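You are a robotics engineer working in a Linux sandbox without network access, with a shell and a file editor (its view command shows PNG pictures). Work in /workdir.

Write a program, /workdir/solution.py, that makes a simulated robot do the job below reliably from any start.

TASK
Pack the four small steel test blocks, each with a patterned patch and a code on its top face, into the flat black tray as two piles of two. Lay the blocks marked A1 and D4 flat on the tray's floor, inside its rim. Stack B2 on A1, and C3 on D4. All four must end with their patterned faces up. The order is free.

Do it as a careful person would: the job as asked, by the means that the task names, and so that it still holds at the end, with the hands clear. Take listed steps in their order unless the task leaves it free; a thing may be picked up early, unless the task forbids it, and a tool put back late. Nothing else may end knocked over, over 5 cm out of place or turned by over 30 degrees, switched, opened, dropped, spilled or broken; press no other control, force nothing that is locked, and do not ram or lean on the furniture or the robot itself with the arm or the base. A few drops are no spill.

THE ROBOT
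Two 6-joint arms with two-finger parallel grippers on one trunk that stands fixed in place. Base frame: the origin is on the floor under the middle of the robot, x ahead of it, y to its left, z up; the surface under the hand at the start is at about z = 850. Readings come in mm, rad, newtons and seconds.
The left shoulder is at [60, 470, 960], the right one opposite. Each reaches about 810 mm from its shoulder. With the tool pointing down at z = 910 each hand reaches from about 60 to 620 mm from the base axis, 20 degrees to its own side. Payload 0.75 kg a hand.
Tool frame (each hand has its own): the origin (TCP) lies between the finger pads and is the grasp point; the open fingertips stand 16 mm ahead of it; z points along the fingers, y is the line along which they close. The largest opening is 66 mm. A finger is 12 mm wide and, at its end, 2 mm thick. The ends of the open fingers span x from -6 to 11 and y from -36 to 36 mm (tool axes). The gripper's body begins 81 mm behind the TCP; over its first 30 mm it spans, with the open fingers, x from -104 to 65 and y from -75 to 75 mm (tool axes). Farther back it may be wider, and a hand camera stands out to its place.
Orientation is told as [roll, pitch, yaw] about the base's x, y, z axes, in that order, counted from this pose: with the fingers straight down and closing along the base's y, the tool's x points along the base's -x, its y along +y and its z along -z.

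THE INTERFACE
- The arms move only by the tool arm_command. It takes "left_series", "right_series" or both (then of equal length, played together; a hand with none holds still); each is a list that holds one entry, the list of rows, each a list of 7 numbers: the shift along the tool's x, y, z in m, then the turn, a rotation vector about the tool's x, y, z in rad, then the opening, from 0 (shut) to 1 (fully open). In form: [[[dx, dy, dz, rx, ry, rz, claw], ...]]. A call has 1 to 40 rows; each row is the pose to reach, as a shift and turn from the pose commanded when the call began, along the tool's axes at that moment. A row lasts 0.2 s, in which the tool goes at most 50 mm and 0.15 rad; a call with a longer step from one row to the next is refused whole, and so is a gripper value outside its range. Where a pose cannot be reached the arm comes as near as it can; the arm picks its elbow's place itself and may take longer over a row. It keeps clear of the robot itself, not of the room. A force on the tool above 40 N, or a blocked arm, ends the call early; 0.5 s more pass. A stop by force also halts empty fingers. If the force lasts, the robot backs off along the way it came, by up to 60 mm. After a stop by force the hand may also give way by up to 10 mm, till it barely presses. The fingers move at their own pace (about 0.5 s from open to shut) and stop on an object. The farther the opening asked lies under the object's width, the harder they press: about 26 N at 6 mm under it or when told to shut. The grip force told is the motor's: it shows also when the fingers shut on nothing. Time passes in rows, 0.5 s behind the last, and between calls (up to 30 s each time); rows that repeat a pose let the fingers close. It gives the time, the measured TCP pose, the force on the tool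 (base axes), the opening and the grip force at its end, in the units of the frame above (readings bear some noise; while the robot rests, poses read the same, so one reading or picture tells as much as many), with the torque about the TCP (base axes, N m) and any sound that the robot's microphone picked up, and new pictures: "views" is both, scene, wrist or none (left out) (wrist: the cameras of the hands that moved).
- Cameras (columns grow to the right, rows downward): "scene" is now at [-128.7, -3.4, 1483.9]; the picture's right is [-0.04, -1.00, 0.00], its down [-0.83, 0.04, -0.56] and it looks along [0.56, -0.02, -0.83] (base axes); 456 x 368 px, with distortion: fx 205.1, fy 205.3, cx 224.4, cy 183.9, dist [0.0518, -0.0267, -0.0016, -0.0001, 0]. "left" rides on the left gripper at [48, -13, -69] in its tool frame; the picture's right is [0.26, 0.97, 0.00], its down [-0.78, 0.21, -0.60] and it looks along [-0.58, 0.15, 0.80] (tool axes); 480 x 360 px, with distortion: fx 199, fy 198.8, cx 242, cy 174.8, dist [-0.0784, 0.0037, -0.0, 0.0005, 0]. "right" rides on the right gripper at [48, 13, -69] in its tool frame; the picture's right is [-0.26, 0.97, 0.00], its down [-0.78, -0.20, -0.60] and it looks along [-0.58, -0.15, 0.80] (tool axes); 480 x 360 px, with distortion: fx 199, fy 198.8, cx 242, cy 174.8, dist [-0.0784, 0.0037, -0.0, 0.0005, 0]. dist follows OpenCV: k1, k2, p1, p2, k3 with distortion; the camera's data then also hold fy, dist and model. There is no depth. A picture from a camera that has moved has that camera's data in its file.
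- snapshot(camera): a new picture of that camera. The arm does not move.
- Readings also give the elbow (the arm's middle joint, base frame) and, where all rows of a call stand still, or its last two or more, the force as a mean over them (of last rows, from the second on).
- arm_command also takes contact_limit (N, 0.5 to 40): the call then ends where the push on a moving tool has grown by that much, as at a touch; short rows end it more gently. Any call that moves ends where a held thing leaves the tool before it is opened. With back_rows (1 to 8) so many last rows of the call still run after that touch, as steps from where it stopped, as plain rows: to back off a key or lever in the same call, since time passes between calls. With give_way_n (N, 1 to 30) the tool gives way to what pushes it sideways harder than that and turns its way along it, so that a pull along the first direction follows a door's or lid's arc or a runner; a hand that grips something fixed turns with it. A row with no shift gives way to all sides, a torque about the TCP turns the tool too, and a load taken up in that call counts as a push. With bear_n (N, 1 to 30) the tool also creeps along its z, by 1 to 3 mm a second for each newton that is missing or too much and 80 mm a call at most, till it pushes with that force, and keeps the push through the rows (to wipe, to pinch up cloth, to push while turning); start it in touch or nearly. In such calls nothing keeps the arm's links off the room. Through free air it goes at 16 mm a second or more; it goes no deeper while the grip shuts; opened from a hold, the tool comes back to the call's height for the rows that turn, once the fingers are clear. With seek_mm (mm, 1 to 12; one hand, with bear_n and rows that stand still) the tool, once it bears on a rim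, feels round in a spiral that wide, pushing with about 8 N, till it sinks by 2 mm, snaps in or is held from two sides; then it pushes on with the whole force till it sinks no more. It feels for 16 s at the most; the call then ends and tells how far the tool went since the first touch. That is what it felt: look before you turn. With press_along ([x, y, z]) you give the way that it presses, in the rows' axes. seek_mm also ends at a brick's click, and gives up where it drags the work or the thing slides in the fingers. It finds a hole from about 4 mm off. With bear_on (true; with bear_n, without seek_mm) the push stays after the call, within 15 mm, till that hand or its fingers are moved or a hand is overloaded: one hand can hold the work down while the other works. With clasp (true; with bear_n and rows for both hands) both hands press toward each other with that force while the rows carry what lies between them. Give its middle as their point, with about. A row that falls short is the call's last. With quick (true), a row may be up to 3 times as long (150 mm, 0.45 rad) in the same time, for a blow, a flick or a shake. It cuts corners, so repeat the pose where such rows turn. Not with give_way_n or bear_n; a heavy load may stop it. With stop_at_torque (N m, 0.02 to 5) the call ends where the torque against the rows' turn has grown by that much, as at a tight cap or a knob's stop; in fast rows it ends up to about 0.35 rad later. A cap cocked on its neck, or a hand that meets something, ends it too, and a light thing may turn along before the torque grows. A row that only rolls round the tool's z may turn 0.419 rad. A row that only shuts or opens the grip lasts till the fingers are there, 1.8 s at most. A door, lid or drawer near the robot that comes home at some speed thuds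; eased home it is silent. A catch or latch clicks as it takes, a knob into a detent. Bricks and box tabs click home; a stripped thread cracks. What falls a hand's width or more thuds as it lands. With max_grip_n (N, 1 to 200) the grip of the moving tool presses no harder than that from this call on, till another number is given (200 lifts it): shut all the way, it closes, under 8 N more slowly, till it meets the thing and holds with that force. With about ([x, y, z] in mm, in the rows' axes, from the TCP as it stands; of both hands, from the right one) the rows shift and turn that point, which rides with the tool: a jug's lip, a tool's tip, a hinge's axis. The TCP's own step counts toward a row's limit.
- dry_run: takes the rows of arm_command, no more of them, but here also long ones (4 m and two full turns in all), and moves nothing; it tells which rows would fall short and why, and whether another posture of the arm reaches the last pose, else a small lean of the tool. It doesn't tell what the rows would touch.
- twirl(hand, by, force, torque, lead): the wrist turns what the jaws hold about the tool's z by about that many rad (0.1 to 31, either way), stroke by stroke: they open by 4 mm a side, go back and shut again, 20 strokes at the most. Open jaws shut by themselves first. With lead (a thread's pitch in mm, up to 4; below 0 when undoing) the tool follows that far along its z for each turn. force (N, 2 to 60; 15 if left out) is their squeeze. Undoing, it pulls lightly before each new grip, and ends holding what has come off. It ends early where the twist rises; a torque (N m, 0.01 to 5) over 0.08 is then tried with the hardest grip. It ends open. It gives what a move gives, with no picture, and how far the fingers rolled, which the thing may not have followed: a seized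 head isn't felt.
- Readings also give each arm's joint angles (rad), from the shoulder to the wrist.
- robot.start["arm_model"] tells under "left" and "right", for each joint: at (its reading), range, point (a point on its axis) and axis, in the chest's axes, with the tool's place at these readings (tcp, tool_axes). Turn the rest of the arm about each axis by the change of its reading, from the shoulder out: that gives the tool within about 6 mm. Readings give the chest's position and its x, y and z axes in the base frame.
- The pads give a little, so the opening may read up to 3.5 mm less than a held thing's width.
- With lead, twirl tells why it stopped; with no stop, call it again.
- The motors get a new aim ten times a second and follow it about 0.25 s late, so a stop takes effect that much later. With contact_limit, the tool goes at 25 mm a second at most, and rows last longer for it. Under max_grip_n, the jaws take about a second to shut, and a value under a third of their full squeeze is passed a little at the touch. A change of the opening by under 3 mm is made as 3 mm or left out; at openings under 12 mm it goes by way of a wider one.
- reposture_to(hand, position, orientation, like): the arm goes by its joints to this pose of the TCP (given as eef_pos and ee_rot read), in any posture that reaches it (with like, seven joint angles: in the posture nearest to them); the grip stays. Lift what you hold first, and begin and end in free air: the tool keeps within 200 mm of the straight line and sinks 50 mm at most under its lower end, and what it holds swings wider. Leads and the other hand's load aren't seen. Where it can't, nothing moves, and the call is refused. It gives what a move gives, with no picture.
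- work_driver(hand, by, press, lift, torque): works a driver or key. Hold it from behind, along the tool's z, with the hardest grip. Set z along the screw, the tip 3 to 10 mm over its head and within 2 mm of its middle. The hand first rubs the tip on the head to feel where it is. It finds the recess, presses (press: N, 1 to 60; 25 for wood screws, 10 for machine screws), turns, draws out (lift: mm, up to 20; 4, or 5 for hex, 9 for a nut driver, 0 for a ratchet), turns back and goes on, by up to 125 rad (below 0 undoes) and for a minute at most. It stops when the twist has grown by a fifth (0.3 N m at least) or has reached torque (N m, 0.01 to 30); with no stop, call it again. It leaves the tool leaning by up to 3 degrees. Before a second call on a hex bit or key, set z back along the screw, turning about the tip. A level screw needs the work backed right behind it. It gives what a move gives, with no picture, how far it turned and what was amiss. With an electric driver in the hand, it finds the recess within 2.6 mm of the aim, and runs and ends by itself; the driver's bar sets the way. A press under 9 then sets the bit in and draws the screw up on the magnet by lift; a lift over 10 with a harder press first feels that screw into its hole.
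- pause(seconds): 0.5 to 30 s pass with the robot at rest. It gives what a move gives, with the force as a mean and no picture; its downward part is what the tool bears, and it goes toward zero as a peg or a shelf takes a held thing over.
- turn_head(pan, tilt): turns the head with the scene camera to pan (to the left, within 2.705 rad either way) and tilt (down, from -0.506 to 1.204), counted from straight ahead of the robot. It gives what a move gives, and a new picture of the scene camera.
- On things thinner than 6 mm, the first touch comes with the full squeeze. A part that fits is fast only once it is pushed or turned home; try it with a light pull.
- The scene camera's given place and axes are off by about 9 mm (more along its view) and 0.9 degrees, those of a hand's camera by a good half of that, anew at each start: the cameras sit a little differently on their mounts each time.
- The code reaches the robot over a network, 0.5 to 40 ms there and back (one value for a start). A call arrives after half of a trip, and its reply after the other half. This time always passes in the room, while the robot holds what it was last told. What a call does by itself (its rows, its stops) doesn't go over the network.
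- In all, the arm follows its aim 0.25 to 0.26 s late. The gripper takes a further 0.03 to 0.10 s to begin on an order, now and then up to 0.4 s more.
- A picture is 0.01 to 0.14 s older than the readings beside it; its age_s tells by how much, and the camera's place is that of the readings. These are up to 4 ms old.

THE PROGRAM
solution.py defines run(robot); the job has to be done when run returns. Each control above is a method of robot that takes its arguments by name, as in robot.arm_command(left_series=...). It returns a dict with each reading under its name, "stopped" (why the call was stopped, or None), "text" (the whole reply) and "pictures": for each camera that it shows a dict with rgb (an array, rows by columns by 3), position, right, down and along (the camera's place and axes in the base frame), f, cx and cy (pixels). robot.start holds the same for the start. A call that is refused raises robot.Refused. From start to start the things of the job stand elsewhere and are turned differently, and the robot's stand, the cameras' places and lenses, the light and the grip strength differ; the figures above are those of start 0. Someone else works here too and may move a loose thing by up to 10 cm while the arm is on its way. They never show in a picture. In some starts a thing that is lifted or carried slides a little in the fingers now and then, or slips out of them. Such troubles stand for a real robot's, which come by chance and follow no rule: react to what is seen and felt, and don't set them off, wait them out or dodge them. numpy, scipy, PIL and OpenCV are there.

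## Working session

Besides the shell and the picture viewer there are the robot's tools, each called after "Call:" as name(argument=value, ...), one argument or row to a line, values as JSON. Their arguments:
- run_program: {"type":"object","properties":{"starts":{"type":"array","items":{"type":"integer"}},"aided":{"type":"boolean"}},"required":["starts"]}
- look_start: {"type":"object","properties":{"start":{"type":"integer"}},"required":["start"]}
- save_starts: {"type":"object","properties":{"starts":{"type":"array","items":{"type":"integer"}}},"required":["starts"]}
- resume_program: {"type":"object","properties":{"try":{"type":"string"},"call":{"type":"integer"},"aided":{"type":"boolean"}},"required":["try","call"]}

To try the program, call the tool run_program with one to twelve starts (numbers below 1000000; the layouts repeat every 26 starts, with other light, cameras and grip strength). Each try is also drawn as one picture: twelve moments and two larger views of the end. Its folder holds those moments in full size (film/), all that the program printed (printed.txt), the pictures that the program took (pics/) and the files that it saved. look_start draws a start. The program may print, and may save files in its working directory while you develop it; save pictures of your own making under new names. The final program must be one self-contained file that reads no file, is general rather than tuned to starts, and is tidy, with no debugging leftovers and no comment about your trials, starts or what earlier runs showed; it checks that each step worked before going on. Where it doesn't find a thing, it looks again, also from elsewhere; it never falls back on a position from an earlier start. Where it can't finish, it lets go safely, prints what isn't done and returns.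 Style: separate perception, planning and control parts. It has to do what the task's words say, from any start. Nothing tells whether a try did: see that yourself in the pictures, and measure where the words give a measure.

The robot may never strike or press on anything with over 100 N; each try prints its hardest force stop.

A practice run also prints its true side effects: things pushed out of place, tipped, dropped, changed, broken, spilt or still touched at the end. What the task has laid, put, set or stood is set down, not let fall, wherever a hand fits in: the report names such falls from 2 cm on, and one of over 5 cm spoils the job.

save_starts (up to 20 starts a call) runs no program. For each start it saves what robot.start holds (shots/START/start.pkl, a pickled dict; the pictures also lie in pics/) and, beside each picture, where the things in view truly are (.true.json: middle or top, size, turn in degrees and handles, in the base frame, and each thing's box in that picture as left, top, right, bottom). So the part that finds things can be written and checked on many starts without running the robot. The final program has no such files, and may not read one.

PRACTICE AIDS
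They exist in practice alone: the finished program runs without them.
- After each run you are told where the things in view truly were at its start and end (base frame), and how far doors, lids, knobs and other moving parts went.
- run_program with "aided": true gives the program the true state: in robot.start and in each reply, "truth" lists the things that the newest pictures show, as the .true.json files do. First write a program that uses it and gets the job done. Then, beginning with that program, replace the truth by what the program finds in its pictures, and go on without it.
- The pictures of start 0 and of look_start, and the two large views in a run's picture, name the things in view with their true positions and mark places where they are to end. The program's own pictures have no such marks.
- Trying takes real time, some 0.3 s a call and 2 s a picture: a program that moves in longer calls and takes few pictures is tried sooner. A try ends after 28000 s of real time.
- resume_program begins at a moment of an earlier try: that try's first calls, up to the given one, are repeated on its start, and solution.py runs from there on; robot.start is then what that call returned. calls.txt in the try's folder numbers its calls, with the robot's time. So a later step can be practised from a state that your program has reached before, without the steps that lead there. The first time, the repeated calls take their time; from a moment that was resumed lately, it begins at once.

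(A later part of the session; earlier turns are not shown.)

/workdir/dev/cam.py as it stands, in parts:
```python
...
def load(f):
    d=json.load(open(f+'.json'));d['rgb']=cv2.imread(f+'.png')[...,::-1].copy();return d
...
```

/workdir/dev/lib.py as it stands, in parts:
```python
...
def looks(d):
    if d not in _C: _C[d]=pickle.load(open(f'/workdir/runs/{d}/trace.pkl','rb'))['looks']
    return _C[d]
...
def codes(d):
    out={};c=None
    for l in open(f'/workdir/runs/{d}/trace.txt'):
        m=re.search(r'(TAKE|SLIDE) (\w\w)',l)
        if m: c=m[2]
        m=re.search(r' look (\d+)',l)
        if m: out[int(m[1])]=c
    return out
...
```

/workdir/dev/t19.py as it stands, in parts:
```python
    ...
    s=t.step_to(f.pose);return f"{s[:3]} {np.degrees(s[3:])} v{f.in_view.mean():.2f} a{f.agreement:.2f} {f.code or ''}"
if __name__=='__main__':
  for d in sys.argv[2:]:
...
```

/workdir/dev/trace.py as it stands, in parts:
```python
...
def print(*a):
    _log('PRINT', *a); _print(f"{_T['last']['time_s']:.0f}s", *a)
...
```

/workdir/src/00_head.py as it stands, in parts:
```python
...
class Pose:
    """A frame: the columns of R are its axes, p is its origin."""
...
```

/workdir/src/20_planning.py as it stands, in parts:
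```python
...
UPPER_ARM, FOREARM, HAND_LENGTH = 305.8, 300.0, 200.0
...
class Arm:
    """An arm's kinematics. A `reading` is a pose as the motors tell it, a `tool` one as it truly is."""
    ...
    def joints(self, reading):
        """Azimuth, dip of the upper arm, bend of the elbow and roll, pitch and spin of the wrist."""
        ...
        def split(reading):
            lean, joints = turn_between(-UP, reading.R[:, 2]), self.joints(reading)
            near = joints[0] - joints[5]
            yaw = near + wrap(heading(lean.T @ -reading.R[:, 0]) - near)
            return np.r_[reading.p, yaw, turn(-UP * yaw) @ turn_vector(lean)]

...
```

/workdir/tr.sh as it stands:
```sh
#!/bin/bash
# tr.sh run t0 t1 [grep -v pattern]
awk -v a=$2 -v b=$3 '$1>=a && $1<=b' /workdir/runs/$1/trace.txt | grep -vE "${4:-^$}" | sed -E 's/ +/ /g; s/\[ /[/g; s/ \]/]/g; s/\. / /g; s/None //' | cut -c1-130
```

```bash
cd /workdir && cat > dev/t26.py <<'E'
from lib import *
d=sys.argv[1];t0,t1=map(float,sys.argv[2:4])
M=pickle.load(open(f'/workdir/runs/{d}/trace.pkl','rb'))['moves']
T=[l for l in open(f'/workdir/runs/{d}/trace.txt') if ' move ' in l]
for m,l in zip(M,T):
    t=float(l.split()[0])
    if t0<=t<=t1:
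        a=Arm(m[0]);b,g,aim,r=[a.joints(Pose(*x))*1000 for x in m[4:]]
        f=lambda v:' '.join(f'{x:5.0f}' for x in v)
        print(t,'L'*m[1],'chg',f(g-b),'| lead',f(aim-r),'| err',f(r-g),'| j',f(r[[1,2,4]]),l[l.index('span'):].strip())
E
cd dev; python3 t26.py 014_start19 93 110; echo; python3 t26.py 014_start2 150 162; echo; python3 t26.py 014_start11 124 152; sed -n 62,70p ../runs/014_start19/calls.txt
```

```text
93.7  chg   363    79   -20  -700  -780  2131 | lead     5     2    -9   -13     1    13 | err    -2     1     7    12     1   -10 | j  -792  1023   758 span 528 F 20 Fz -2
97.6  chg   -14   190  -162    -5   -36    -4 | lead    -0    -2     0   -11   -17     8 | err    -4     4    -8     4     7   -13 | j  -597   852   729 span 552 F 21 Fz 1
101.1  chg    -2    56   -57    16     3     1 | lead    -4    -3    -1     2    -7     6 | err    -0     3    -2     2     9     1 | j  -537   792   733 span 559 F 24 Fz 1
101.8  chg    -2    32   -37     0    -5    -5 | lead    -3    -2    -4    -2   -14    -0 | err    -1     1     2     5     1    -5 | j  -504   757   729 span 563 F 25 Fz 5
104.5 L chg     0   -35   -46    10    79   -16 | lead     3   -95     3    -1   -12    -2 | err     0    33   -14     5    13    -3 | j  -502   690   821 span 570 F 25 Fz -16
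105.4 L chg  -240  -163   249   754   593 -2067 | lead     0     0     0     0     0     0 | err   237   162  -223  -744  -608  2050 | j  -503   717   806 span 567 F 20 Fz -6
106.6 L chg     1   -58    38    -9   -23     7 | lead     0     0     0     0     0     0 | err     3    53   -28     7    12    -3 | j  -508   726   795 span 566 F 9 Fz -3
107.7 L chg     2   -52    26    -9   -11     6 | lead     0     0     0     0     0     0 | err    -0    52   -16     6     5    -2 | j  -508   736   789 span 565 F 11 Fz -3

151.1  chg   -28   182  -185     6   -40   -35 | lead    -0     8   -18   -14   -11    10 | err    -2    -4    -2    18     6   -18 | j  -586   910   525 span 544 F 22 Fz 2
153.9  chg   -16    96  -106     2   -21    -6 | lead    -2     8   -25    -1    -4     0 | err     0    -3     5     5    -4    -2 | j  -491   808   497 span 557 F 24 Fz 4
154.8  chg    -5    42   -58    12    13   -18 | lead    -3     9   -17    -4     6     3 | err     1    -1    -8     7     1    -6 | j  -450   742   510 span 565 F 30 Fz 6
155.5  chg    -1     1     8    -7    -1     6 | lead    -6     9     9    -3    -4     4 | err     3     1   -10    -3     4    -1 | j  -448   740   513 span 565 F 11 Fz 8
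156.2  chg    -3    -1    10     3    -4     1 | lead    -7     6     7    10     6     6 | err     1    -4     2    -6   -12    -2 | j  -452   752   498 span 563 F 22 Fz 8
158.8 L chg    -1   -33   -39    65    71   -73 | lead     1   -84   -11   -15    -2    11 | err    -3    24   -17    22     9   -13 | j  -464   698   581 span 569 F 20 Fz -16
159.7 L chg   -29  -368   632  1361   514 -2516 | lead     0     0     0     0     0     0 | err    25   359  -606 -1333  -526  2473 | j  -473   724   569 span 567 F 28 Fz -2
160.9 L chg     3   -35    30   -34   -24    31 | lead     0     0     0     0     0     0 | err     4    37   -18     1    17     4 | j  -471   736   563 span 565 F 26 Fz -4

124.9  chg   604   118  -191  -530   645  1173 | lead     5     3   -10     5     6     5 | err    -1    10    -5     1    -1     3 | j  -756  1024  1123 span 528 F 20 Fz -0
128.4  chg   -67    84     0   -57  -116    27 | lead    -2    -1    -6    -4    -7     4 | err    -0     9    -7    -2     4     2 | j  -659  1010  1018 span 530 F 18 Fz 2
131.6  chg   -19    35   -20    -4   -29    -9 | lead    -3    -1    -4    -4   -10    -1 | err     1     6    -9    -1     6    -3 | j  -617   979   991 span 535 F 22 Fz 2
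132.3  chg   -12    16    -5    -1   -18     0 | lead    -4    -0    -4    -4   -11    -0 | err     0     3   -10    -1     1     1 | j  -598   964   974 span 537 F 21 Fz 2
133.1  chg    -0    -3    10     1    -1    -1 | lead    -4   -33     9     4    -8    -6 | err     0     2    -6     0    -3     2 | j  -599   968   970 span 536 F 20 Fz -3
133.8  chg    -0    -2     6    -0     3    -2 | lead    -3   -41     5    -3     3    -1 | err    -1     1     4     2     0    -4 | j  -600   978   973 span 535 F 25 Fz -5
136.4 L chg     0   -48   -25    28    48   -52 | lead     1   -54   -14    -2     0    -6 | err    -1    -1    -6     7     3     3 | j  -655   954  1024 span 538 F 12 Fz -12
139.1 L chg  -444   181  -344   540  -269 -1113 | lead    -2    -2   -21     0     1    -9 | err    -0    -8     2     2     1     3 | j  -483   612   756 span 578 F 34 Fz -5
142.8 L chg   -77   -32    75    71   -39  -104 | lead     0     0     0     0     0     0 | err    49    30   -22   -46    14    63 | j  -481   662   731 span 573 F 20 Fz -5
143.9 L chg    -2   -21    14     6    -9    -1 | lead    -3   -78    11    -0   -10     4 | err     1    19   -11     2     3   -11 | j  -483   665   724 span 573 F 39 Fz -14
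145.2 L chg    30    11   -47   -31    31    58 | lead     9   -45    -0     3    -1     9 | err    -5    38   -20    -8     2    -5 | j  -434   598   757 span 579 F 30 Fz 5
148.7 L chg   -76   -51    30   107     0  -132 | lead   -15   -95     5     9    -0    -4 | err    13    30    -1    -3     1    -2 | j  -453   623   761 span 577 F 34 Fz -2
149.8 L chg   -13   -30     1     3    -1     2 | lead    -9  -123     4     2   -15     1 | err    -6    28    -6     8     9     5 | j  -455   618   769 span 577 F 14 Fz -11
150.9 L chg     6   -28     6    -8    -9    -5 | lead     0     0     0     0     0     0 | err     9    26    -3    -8     2     2 | j  -457   621   763 span 577 F 13 Fz -0
62 105.4 s arm_command
63 106.6 s arm_command
64 107.7 s arm_command
65 111.9 s arm_command
66 115.9 s arm_command
67 120.4 s arm_command
68 124.5 s arm_command
69 125.2 s arm_command
70 125.9 s arm_command
```

```bash
cd /workdir && cat > dev/t27.py <<'E'
from lib import *
import glob
def moment(a,reading,loaded):
    j=a.joints(reading);el=UPPER_ARM*np.cos(j[1]);wr=el+FOREARM*np.cos(j[1]+j[2]);d=np.array([np.cos(j[0]),np.sin(j[0]),0]);tcp=(reading.p-a.shoulder)@d
    return (0.79*0.68*el+0.32*(el+.35*(wr-el))+0.41*(el+.84*(wr-el))+0.115*(wr+.23*(tcp-wr))+0.75*(wr+.55*(tcp-wr))+0.33*loaded*tcp)*9.81e-3,wr,tcp
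if __name__=='__main__':
  rows=[]
  for f in sorted(glob.glob('/workdir/runs/01[3-9]*/trace.pkl')+glob.glob('/workdir/runs/0[2-9]*/trace.pkl')):
    d=f.split('/')[-2];M=pickle.load(open(f,'rb'))['moves'];T=[l for l in open(f'/workdir/runs/{d}/trace.txt') if ' move ' in l]
    for m,l in zip(M,T):
        a=Arm(m[0]);P=[Pose(*x) for x in m[4:]];b,g,aim,r=[a.joints(x)*1000 for x in P]
        if (g-b)[1]<-20 and np.abs(aim-r).max()>0:
            mo,wr,tcp=moment(a,P[3],m[1]);m0=moment(a,P[0],m[1])[0]
            rows.append((mo,f"{mo:.2f} (from {m0:.2f}) {d[4:]:8}{m[0][0]} t{l.split()[0]:6} {'L'*m[1]:1} wr {wr:.0f} tcp {tcp:.0f} chg {(g-b)[1]:.0f} lead {(aim-r)[1]:.0f} err {(r-g)[1]:.0f} {l[l.index('span'):].strip()}"))
  for mo,t in sorted(rows):
    if mo>float(sys.argv[1]): print(t)
E
cd dev; python3 t27.py 10.3
```

```text
10.39 (from 11.09) start18 l t113.8  L wr 510 tcp 560 chg -131 lead -47 err -2 span 528 F 26 Fz -4
10.39 (from 10.63) start18 r t178.1  L wr 505 tcp 567 chg -45 lead -49 err -1 span 520 F 24 Fz -4
10.45 (from 11.45) start18 l t219.5  L wr 507 tcp 575 chg -172 lead -53 err 3 span 526 F 17 Fz -8
10.48 (from 10.53) start18 r t168.9  L wr 533 tcp 523 chg -40 lead -49 err -3 span 547 F 12 Fz -12
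10.53 (from 10.53) start1  l t47.0   L wr 511 tcp 575 chg -37 lead -59 err 8 span 527 F 12 Fz -12
10.62 (from 10.48) start18 r t175.2  L wr 518 tcp 573 chg -63 lead -5 err -0 span 532 F 22 Fz -4
10.80 (from 10.87) start1  r t394.1  L wr 542 tcp 551 chg -28 lead -47 err -8 span 559 F 13 Fz -12
10.81 (from 11.12) start4  l t218.5  L wr 528 tcp 582 chg -96 lead -44 err -1 span 545 F 32 Fz -3
10.97 (from 11.04) start11 l t136.4  L wr 529 tcp 591 chg -48 lead -54 err -1 span 538 F 12 Fz -12
11.24 (from 11.25) start1  r t76.3   L wr 557 tcp 578 chg -26 lead -57 err 1 span 570 F 12 Fz -12
11.36 (from 11.39) start4  r t259.9  L wr 554 tcp 599 chg -28 lead -55 err 3 span 569 F 13 Fz -12
11.37 (from 11.36) start4  r t136.4  L wr 555 tcp 598 chg -28 lead -65 err 14 span 570 F 11 Fz -10
11.45 (from 11.48) start18 l t217.8  L wr 545 tcp 630 chg -27 lead -54 err -1 span 559 F 12 Fz -12
11.56 (from 11.59) start2  r t73.6   L wr 545 tcp 644 chg -28 lead -56 err -3 span 558 F 12 Fz -12
11.68 (from 11.70) start4  l t166.9  L wr 548 tcp 650 chg -39 lead -57 err 4 span 556 F 14 Fz -13
11.96 (from 12.01) start17 r t140.7  L wr 558 tcp 667 chg -40 lead -63 err 1 span 567 F 13 Fz -13
12.06 (from 12.04) start19 r t104.5  L wr 563 tcp 670 chg -35 lead -95 err 33 span 570 F 25 Fz -16
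12.25 (from 12.26) start11 l t143.9  L wr 566 tcp 689 chg -21 lead -78 err 19 span 573 F 39 Fz -14
12.33 (from 12.33) start11 l t149.8  L wr 571 tcp 690 chg -30 lead -123 err 28 span 577 F 14 Fz -11
12.33 (from 12.42) start11 l t148.7  L wr 571 tcp 690 chg -51 lead -95 err 30 span 577 F 34 Fz -2
12.38 (from 12.35) start2  r t158.8  L wr 565 tcp 705 chg -33 lead -84 err 24 span 569 F 20 Fz -16
```

```bash
cd /workdir && ./tr.sh 014_start17 150 281 "level|crept|move r (L|\[.* Fz -?[0-9]$)"; echo; ./tr.sh 014_start2 0 150 "level|crept|move|held|letgo|LINEUP"
```

```text
 152.2 move r [401 -75 901.6] err [-2.3 -1.1 -0.6] [0.1 0.3 0.4] span 412 F 17 Fz -6
 153.3 move r [363.8 -107.4 958.] err [-0.4 -2 -0.9] [-0.3 0.2 -0.1] span 378 F 17 Fz -3
 154.0 look 25 r [362.6 -110.2 956.9] 
 154.0 block A1 [421.4 -59 863.1] y41.8 t0.9 view 1.00 agr 1.00 r ([416.0, -55.0, 861.0], -137.0, 0)
 154.0 block D4 [481.9 -112.4 867.] y41.7 t1.0 view 1.00 agr 1.00 r ([478.0, -106.0, 862.0], -137.0, 0)
 154.0 tray [450.6 -84.7 848.8] y131.5 t0.3 view 0.88 agr 1.00 ([448.0, -79.0, 857.0], 133.0, 0)
 154.0 PLACED A1 True off [-5 -1.4 -1.1] y0.3 t1.0 ([416.0, -55.0, 861.0], -137.0, 0)
 154.0 TAKE C3 right lean 15 [572 -311 863.5] y176.0 t0.0
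 158.6 move r [549 -309.4 959.] err [-2.5 3.3 -2.9] [0.2 0.2 -0.6] span 505 F 20 Fz -4
 159.4 look 26 r [547.3 -306.2 955.9] 
 159.4 block C3 [571.7 -318.4 860.5] y175.1 t0.4 view 1.00 agr 1.00 r ([571.0, -316.0, 857.0], -4.0, 0)
 162.0 move r [564 -318.3 901.] err [0.4 -0.4 -1.1] [0.1 0.2 0.1] span 498 F 8 Fz 6
 162.7 look 27 r [564.3 -318.8 899.5] 
 162.7 block C3 [571.6 -318 863.8] y175.0 t0.2 view 1.00 agr 1.00 r ([571.0, -316.0, 857.0], -4.0, 0)
 164.9 move r [569.2 -317.9 881.7] err [-0.3 -0.5 -0.7] [0.2 0.2 -0.] span 497 F 8 Fz 6
 165.7 move r [571.8 -318.1 872.1] err [0.6 -0.6 -0.1] [-0.3 -0.1 -0.2] span 498 F 19 Fz 2
 167.1 taken [574.2 -317.8 871.9] 39.8 24.4 ([572.0, -316.0, 858.0], -3.0, 0)
 167.1 LINEUP C3 [481.5 -111.6 881.8] y-137.8 t0.0
 171.1 look 28 r [512.9 -144.4 912.8] 
 171.1 held [1.4 -0.1 -1.2] [-0.5 0.3 0.2]
 171.1 refit D4 [479 -106.2 871.] y42.1 t0.7 view 0.71 agr 0.91 ([478.0, -106.0, 862.0], -137.0, 0)
 171.1 SET C3 final [478.6 -105.9 881.8] y-137.9 t0.0 tool [479.9 -104.5 889.6]
 177.9 letgo at [482.5 -105.2 890.]
 180.7 move r [475.6 -111.9 923.7] err [-0.1 -0.2 -0.9] [-0.2 0.2 0.1] span 518 F 9 Fz -8
 181.8 move r [459.6 -125.1 995.8] err [-1.1 2.1 1.2] [-0 -0.3 -0.] span 526 F 9 Fz -9
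 182.6 look 29 r [458.2 -123.2 997.5] 
 182.6 block C3 [480.9 -107.2 880.1] y-137.4 t0.6 view 1.00 agr 1.00 r ([481.0, -106.0, 878.0], 43.0, 0)
 182.6 block A1 [415.9 -56.2 863.8] y41.9 t0.4 view 0.73 agr 1.00 r ([416.0, -55.0, 861.0], -137.0, 0)
 182.6 tray [447.1 -81.3 847.8] y132.3 t1.6 view 0.54 agr 0.96 ([448.0, -79.0, 857.0], 133.0, 0)
 182.6 PLACED C3 True off [-2 0.2 1.5] y-0.4 t1.8 ([481.0, -106.0, 878.0], 43.0, 0)
 182.6 SLIDE B2 right press lean 44 [-32.3 -23.6 -0.] [625.4 -56.9 864.5] y-15.4 t0.0
 188.0 move r [570.1 -97.3 947.9] err [0.2 -1.1 -2.3] [-0.5 0.5 -0.1] span 513 F 7 Fz 6
 188.7 look 30 r [571.2 -98.3 945.9] 
 188.7 block B2 [617.1 -56.2 864.3] y164.0 t1.0 view 1.00 agr 1.00 r ([612.0, -52.0, 858.0], -15.0, 0)
 188.7 PRINT B2 lies otherwise than planned for
 188.7 SLIDE B2 right hook lean 55 [-27.9 -11.1 -0.] [615.6 -56.1 864.5] y164.0 t0.0
 192.7 move r [579.3 -70.5 934.1] err [-0.7 0.3 -2.8] [0.1 0.8 0.] span 508 F 20 Fz 2
 193.4 look 31 r [579.4 -70.3 932.1] 
 193.4 block B2 [616.2 -58.2 863.8] y163.6 t0.5 view 0.94 agr 0.87 r ([612.0, -52.0, 858.0], -15.0, 0)
 196.1 move r [625.2 -53.9 899.7] err [0.1 -1.1 -1.9] [0.2 0.3 -0.2] span 547 F 25 Fz 3
 196.8 look 32 r [625.8 -54.5 897.5] 
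 196.8 block B2 [614.9 -56.6 864.9] y163.6 t0.1 view 0.85 agr 0.80 ([612.0, -52.0, 858.0], -15.0, 0)
 200.6 move r [647.3 -43.8 892.5] err [0.3 -1.1 -0.7] [0 0.4 -0.1] span 571 F 29 Fz 3
 201.5 move r [647.3 -43.8 882.5] err [-0.7 2 -0.5] [0.1 -0 0.2] span 570 F 8 Fz 6
 203.0 move r o [621.5 -54 871.4] err [3.5 -1 6.1] [-0.1 -1.1 -0.1] span 561 F 6 Fz -6
 204.2 move r o [627.1 -51.8 898.4] err [-0.1 -1.9 -2.7] [-0.2 0.1 -0.] span 567 F 9 Fz -9
 205.3 move r [603 -63.1 919.4] err [-0.6 0.6 -2.] [-0.1 -0.2 0.3] span 546 F 29 Fz -2
 206.2 move r [584.6 -69.6 935.] err [-1.1 1.5 -0.4] [0.1 -0.1 0.1] span 531 F 27 Fz -2
 208.2 move r [540.7 -103.1 1002.7] err [0.9 -2.1 1.2] [-0.1 -0.6 -0.4] span 573 F 31 Fz -8
 208.9 look 33 r [541.8 -105.1 1004.] 
 208.9 block B2 [590.9 -61 864.7] y156.6 t0.3 view 1.00 agr 1.00 r ([589.0, -60.0, 858.0], -23.0, 0)
 208.9 SLIDE B2 right hook lean 52 [-9.2 -3.8 -0.] [591.4 -60.4 864.5] y156.6 t0.0
 215.5 move r [561.3 -72.9 938.3] err [-0.8 0.8 -3.4] [-0.1 0.4 -0.] span 502 F 8 Fz 7
 216.3 look 34 r [560.7 -71.9 934.5] 
 216.3 block B2 [593.4 -64.2 863.4] y155.5 t0.7 view 0.92 agr 0.98 ([589.0, -60.0, 858.0], -23.0, 0)
 218.9 move r [607.4 -58.4 902.2] err [0.7 -0.9 -1.1] [-0.1 0 0.1] span 540 F 25 Fz 2
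 219.7 look 35 r [608.4 -59.1 901.1] 
 219.7 block B2 [602.8 -68.4 865.5] y-23.9 t0.5 view 0.83 agr 0.78 ([589.0, -60.0, 858.0], -23.0, 0)
 219.7 PRINT B2 lies otherwise than planned for
 219.7 SLIDE B2 right hook lean 53 [-9.3 -3.7 -0.] [603.1 -68.4 864.5] y-23.9 t0.0
 223.5 move r [583.3 -69.6 922.2] err [0.2 0.1 -1.3] [0.1 -0.2 -0.] span 518 F 25 Fz -4
 224.3 move r [567.4 -76.2 935.] err [0.9 -0.2 -0.6] [0.1 -0.2 0.2] span 504 F 24 Fz -4
 225.0 move r [570.8 -81.1 936.2] err [-1.7 2.1 0.3] [0.3 0.2 0.6] span 499 F 23 Fz -4
 225.8 look 36 r [569.9 -79.6 937.] 
 225.8 block B2 [593 -64.5 864.1] y-24.9 t0.8 view 0.67 agr 0.97 ([589.0, -60.0, 858.0], -23.0, 0)
 228.4 move r [606.7 -58.4 902.2] err [-0.2 -0.4 -0.9] [-0.3 0.1 -0.2] span 541 F 25 Fz 1
 229.1 look 37 r [606.9 -59.2 901.] 
 229.1 block B2 [591.5 -63.4 865.2] y156.0 t0.7 view 0.77 agr 0.92 ([589.0, -60.0, 858.0], -23.0, 0)
 229.1 PRINT B2 lies otherwise than planned for
 229.1 SLIDE B2 right press lean 36 [-15.9 -12.1 -0.] [591.9 -63.4 864.5] y156.0 t0.0
 233.2 move r [581.6 -68.9 922.5] err [0.4 1.5 0.3] [0.1 -0.3 0.1] span 520 F 26 Fz -5
 233.9 move r [567.9 -72.8 935.] err [-0.4 1.5 0.6] [0.1 -0.2 0.] span 509 F 25 Fz -3
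 235.3 move r [548.4 -96.7 957.6] err [1.6 0.8 3.9] [0.1 -0.7 0.2] span 526 F 10 Fz -10
 236.0 look 38 r [549.9 -95.8 963.6] 
 236.0 block B2 [592.5 -61.7 865.1] y155.7 t0.5 view 1.00 agr 1.00 r ([589.0, -60.0, 858.0], -23.0, 0)
 238.8 move r [575.9 -74.2 908.8] err [-0.2 0.5 0.9] [0.3 -0.2 0.1] span 544 F 24 Fz 0
 239.6 look 39 r [576 -73.4 909.8] 
 239.6 block B2 [591.4 -62 865.2] y155.6 t0.1 view 1.00 agr 1.00 r ([589.0, -60.0, 858.0], -23.0, 0)
 242.8 move r [589.4 -63.6 894.3] err [-0.3 -0.4 0.1] [-0.1 0.2 0.1] span 559 F 28 Fz -1
 243.8 move r [589.4 -63.6 884.3] err [0.6 -0.8 2.1] [0.1 -0.2 -0.1] span 557 F 13 Fz 9
 245.3 move r o [575.1 -74.6 860.5] err [6.9 5.6 25.9] [2 -2.5 -0.1] span 558 F 2 Fz -1
 246.7 move r o [575.1 -74.6 899.5] err [2 0.2 0.9] [0.1 -0.1 -0.1] span 563 F 9 Fz -9
 247.8 move r [563.3 -84.9 930.9] err [2 -0.2 3.8] [0.5 -0.4 0.] span 554 F 29 Fz -1
 248.9 move r [565.1 -85.2 935.] err [-1.2 -1.8 -1.1] [-0.5 0.5 -0.1] span 554 F 31 Fz 2
 250.4 move r [533.6 -106.4 1004.9] err [-0.4 1.1 5.8] [0.3 -0.7 -0.2] span 575 F 10 Fz -9
 251.1 look 40 r [533.2 -105.5 1012.] 
 251.1 block B2 [581.1 -67.7 862.3] y156.3 t0.4 view 1.00 agr 1.00 r ([580.0, -66.0, 858.0], -23.0, 0)
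 251.1 block [756.2 5.9 871.4] y11.1 t19.0 view 1.00 agr 0.79 
 251.1 SLIDE B2 right press lean 37 [-3.8 -9.3 -0.] [580.5 -67 864.5] y156.3 t0.0
 257.7 move r [558.9 -119.9 956.2] err [-1.2 -1.6 -0.8] [-0.2 0 -0.4] span 532 F 7 Fz 6
 258.4 look 41 r [557.5 -121.1 955.2] 
 258.4 block B2 [582.4 -66.7 868.1] y155.8 t0.6 view 1.00 agr 0.90 r ([580.0, -66.0, 858.0], -23.0, 0)
 261.3 move r [574.2 -87 908.2] err [-1.7 0.1 -4.7] [-0.3 0.8 0.] span 551 F 24 Fz 1
 262.0 look 42 r [574 -85.2 904.3] 
 262.0 block B2 [582 -67.9 866.1] y156.4 t0.6 view 1.00 agr 0.92 r ([580.0, -66.0, 858.0], -23.0, 0)
 265.3 move r [581.2 -71.1 894.2] err [0.1 1.4 -0.7] [-0 0.1 0.1] span 561 F 27 Fz -1
 266.0 move r [581.2 -71.1 884.2] err [1.4 1.8 1.5] [0.3 -0.3 -0.1] span 560 F 9 Fz 6
 267.4 move r o [577.7 -79.5 860.3] err [5.5 6.8 25.6] [2 -1.7 -0.4] span 559 F 3 Fz 0
 268.7 move r o [577.7 -79.5 899.3] err [0.9 -0.8 -2.7] [-0.2 0.3 0.1] span 562 F 10 Fz -9
 269.8 move r [571.1 -99 925.2] err [0.7 1.1 4.5] [0.3 -0.5 -0.] span 553 F 28 Fz -2
 271.1 move r [570.4 -101.4 935.] err [-0.7 0.2 0.2] [0.1 0.2 0.2] span 552 F 29 Fz -2
 273.0 move r [535.4 -109.9 1004.3] err [-0.1 -0.8 -1.8] [0.1 0.1 0.1] span 572 F 30 Fz -9
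 273.7 look 43 r [535.1 -110.4 1002.8] 
 273.7 block B2 [580.8 -72.3 860.2] y157.6 t0.6 view 1.00 agr 1.00 r ([580.0, -70.0, 858.0], -22.0, 0)
 273.7 PRINT Not done: B2 not seen packed (no way found to take the next block).
 280.9 move r [300 -470 1060.] err [-2 2.2 3.2] [0.6 -0.6 0.4] span 382 F 15 Fz 5
 280.9 END cpu 97 looks 43

 0.0 look 1 l [352.4 37.2 1016.2] 
 0.0 block A1 [388.7 70.4 857.] y80.8 t1.1 view 1.00 agr 1.00 r ([389.0, 79.0, 857.0], -96.0, 0)
 0.0 look 2 r [276.3 -222 1147.7] 
 0.0 block D4 [480 -256 862.4] y-62.3 t3.6 view 1.00 agr 1.00 r ([479.0, -289.0, 858.0], 115.0, 0)
 8.8 look 3 r [374.6 -121.6 1047.8] 
 8.8 block [582.1 -58.8 869.9] y166.3 t2.9 view 0.94 agr 1.00 r 
 8.8 block D4 [486.4 -269 853.7] y-62.7 t2.7 view 1.00 agr 0.94 r ([479.0, -289.0, 858.0], 115.0, 0)
 8.8 tray [417.2 -88.1 851.5] y21.9 t1.6 view 1.00 agr 0.94 ([419.0, -108.0, 857.0], 20.0, 0)
 12.2 look 4 r [380.4 -78.3 1050.3] 
 12.2 block D4 [487.3 -275.2 856.1] y-62.6 t0.3 view 1.00 agr 0.88 r ([479.0, -289.0, 858.0], 115.0, 0)
 12.2 tray [420.4 -92.5 847.6] y21.9 t2.3 view 0.96 agr 0.96 ([419.0, -108.0, 857.0], 20.0, 0)
 16.1 look 5 r [467.7 -142.5 1039.8] 
 16.1 block D4 [490.7 -274.9 857.1] y-62.4 t3.4 view 1.00 agr 1.00 r ([479.0, -289.0, 858.0], 115.0, 0)
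 16.1 block [587.8 -64.3 873.7] y166.1 t3.0 view 1.00 agr 1.00 r 
 16.1 block [702.2 -127.3 874.8] y11.2 t2.8 view 0.56 agr 0.85 
 16.1 tray [421.6 -95.2 854.3] y22.2 t1.8 view 0.62 agr 0.93 ([419.0, -108.0, 857.0], 20.0, 0)
 20.5 look 6 r [555.5 -86 945.5] 
 20.5 block B2 [586.8 -76.1 864.3] y165.4 t1.3 view 1.00 agr 1.00 r ([585.0, -84.0, 858.0], -16.0, 0)
 20.5 block C3 [693.6 -142.4 862.5] y-169.8 t1.3 view 0.60 agr 0.97 r ([687.0, -152.0, 857.0], 9.0, 0)
 20.5 TAKE D4 right lean 0 [483.1 -273.8 865.5] y-62.4 t0.0
 27.3 look 7 r [484.5 -276.3 957.1] 
 27.3 block D4 [478.8 -282.8 860.5] y-63.1 t2.2 view 1.00 agr 1.00 r ([479.0, -289.0, 858.0], 115.0, 0)
 31.8 look 8 r [479.8 -290.7 896.8] 
 31.8 block D4 [479.3 -286.8 866.4] y-63.3 t2.5 view 1.00 agr 0.94 r ([479.0, -289.0, 858.0], 115.0, 0)
 36.9 taken [479.2 -289.8 869.2] 39.7 22.6 ([478.0, -290.0, 859.0], 115.0, 0)
 45.8 look 9 r [376.6 -123.9 905.3] 
 45.8 tray [415.8 -99.3 847.9] y21.0 t0.6 view 0.54 agr 1.00 ([419.0, -108.0, 857.0], 20.0, 0)
 45.8 SET D4 final [378.7 -113.1 868.5] y111.0 t0.0 tool [377.2 -109.5 877.9]
 54.5 look 10 r [380.6 -110.3 996.2] 
 54.5 block D4 [377 -111.7 871.8] y111.3 t0.8 view 1.00 agr 1.00 r ([383.0, -119.0, 862.0], -70.0, 0)
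 54.5 block B2 [580.2 -69.4 861.4] y165.7 t1.0 view 1.00 agr 1.00 r ([585.0, -84.0, 858.0], -16.0, 0)
 54.5 tray [412.3 -100.1 853.4] y21.5 t1.3 view 0.94 agr 0.93 ([419.0, -108.0, 857.0], 20.0, 0)
 54.5 PLACED D4 True off [2.2 -2.5 -0.9] y-0.2 t1.3 ([383.0, -119.0, 862.0], -70.0, 0)
 54.5 TAKE A1 right lean 20 [386.6 69.3 862.5] y80.8 t0.0
 60.0 look 11 r [381.8 40.9 952.2] 
 60.0 block A1 [387.1 87.5 863.9] y85.4 t1.5 view 1.00 agr 0.94 r ([389.0, 79.0, 857.0], -96.0, 0)
 60.0 PRINT A1 lies otherwise than planned for
 60.0 TAKE A1 right lean 30 [385.1 86.3 862.5] y85.4 t0.0
 64.1 look 12 r [383.4 38.6 946.7] 
 64.1 block A1 [389.5 83.7 864.1] y84.4 t0.8 view 1.00 agr 0.92 r ([389.0, 79.0, 857.0], -96.0, 0)
 67.6 look 13 r [387.2 66.9 895.5] 
 67.6 block A1 [388.8 84.7 863.5] y84.6 t0.5 view 1.00 agr 0.88 r ([389.0, 79.0, 857.0], -96.0, 0)
 72.3 taken [390.1 83.6 873.1] 39.7 23.2 ([390.0, 79.0, 857.0], -96.0, 0)
 76.7 look 14 r [454.6 -111.6 910.5] 
 76.7 tray [418.1 -96 848.3] y19.2 t0.4 view 0.58 agr 0.93 ([419.0, -108.0, 857.0], 20.0, 0)
 76.7 SET A1 final [455.6 -82.5 865.5] y109.2 t0.0 tool [456.2 -84.9 876.]
 88.6 look 15 r [473.4 -139.1 969.6] 
 88.6 block A1 [455.3 -82.6 864.9] y109.1 t0.9 view 1.00 agr 1.00 r ([454.0, -89.0, 861.0], -71.0, 0)
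 88.6 block D4 [383.6 -114.1 868.6] y109.2 t0.9 view 1.00 agr 1.00 r ([383.0, -119.0, 862.0], -70.0, 0)
 88.6 block B2 [587.9 -78.4 862.8] y163.8 t1.0 view 1.00 agr 0.98 r ([585.0, -84.0, 858.0], -16.0, 0)
 88.6 tray [420.6 -102.9 850.4] y19.6 t0.2 view 0.58 agr 0.93 ([419.0, -108.0, 857.0], 20.0, 0)
 88.6 PLACED A1 True off [7.5 0.6 -0.8] y-0.5 t0.9 ([454.0, -89.0, 861.0], -71.0, 0)
 88.6 TAKE C3 right lean 45 [688.5 -143.1 863.5] y-169.8 t0.0
 96.5 look 16 r [619.1 -154.3 934.3] 
 96.5 block C3 [681.2 -144.7 858.5] y-168.8 t1.7 view 1.00 agr 0.85 r ([687.0, -152.0, 857.0], 9.0, 0)
 100.5 look 17 r [654.8 -150.6 889.1] 
 100.5 refit C3 ([687.0, -152.0, 857.0], 9.0, 0)
 100.5 PRINT C3 is not where it was seen
 107.6 look 18 r [622.7 -175.8 996.7] 
 107.6 block C3 [689.2 -145.9 865.5] y-169.5 t1.1 view 1.00 agr 1.00 r ([687.0, -152.0, 857.0], 9.0, 0)
 107.6 TAKE C3 right lean 45 [686.7 -145.2 863.5] y-169.5 t0.0
 114.3 look 19 r [617.9 -157.8 930.8] 
 114.3 block C3 [682.9 -144.4 861.4] y-168.8 t1.2 view 1.00 agr 0.88 r ([687.0, -152.0, 857.0], 9.0, 0)
 117.6 look 20 r [658.1 -149 893.4] 
 117.6 refit C3 ([687.0, -152.0, 857.0], 9.0, 0)
 117.6 PRINT C3 is not where it was seen
 123.9 look 21 r [622.1 -176.9 994.9] 
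 123.9 block C3 [689.2 -145.9 865.9] y-169.5 t1.2 view 1.00 agr 1.00 r ([687.0, -152.0, 857.0], 9.0, 0)
 123.9 block B2 [599.4 -75 854.9] y-13.4 t6.5 view 0.58 agr 0.75 ([585.0, -84.0, 858.0], -16.0, 0)
 123.9 TAKE C3 right lean 45 [686.6 -145.1 863.5] y-169.5 t0.0
 129.3 look 22 r [614 -158.2 934.] 
 129.3 block C3 [682.3 -144.3 860.6] y-168.9 t1.2 view 1.00 agr 0.83 r ([687.0, -152.0, 857.0], 9.0, 0)
 133.2 look 23 r [656.7 -152.3 886.4] 
 133.2 refit C3 ([687.0, -152.0, 857.0], 9.0, 0)
 133.2 PRINT C3 is not where it was seen
 139.5 look 24 r [621.9 -177.3 994.2] 
 139.5 block C3 [689.9 -145.1 865.3] y-169.5 t1.4 view 1.00 agr 1.00 r ([687.0, -152.0, 857.0], 9.0, 0)
 139.5 block B2 [599.2 -75 855.9] y-13.3 t6.5 view 0.58 agr 0.75 ([585.0, -84.0, 858.0], -16.0, 0)
 139.5 TAKE B2 right lean 45 [593.6 -81.3 864.5] y-13.4 t0.0
 145.1 look 25 r [526.2 -64.7 935.5] 
 145.1 refit B2 ([585.0, -84.0, 858.0], -16.0, 0)
 145.1 block B2 [578.3 -76.4 855.8] y166.8 t3.1 view 1.00 agr 0.96 r ([585.0, -84.0, 858.0], -16.0, 0)
 145.1 PRINT B2 lies otherwise than planned for
 145.1 TAKE C3 right lean 45 [686.7 -145.3 863.5] y-169.5 t0.0
 148.5 look 26 r [616.9 -160.3 938.] 
 148.5 block C3 [686.2 -144.6 872.8] y-168.9 t1.8 view 1.00 agr 0.83 r ([687.0, -152.0, 857.0], 9.0, 0)
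```

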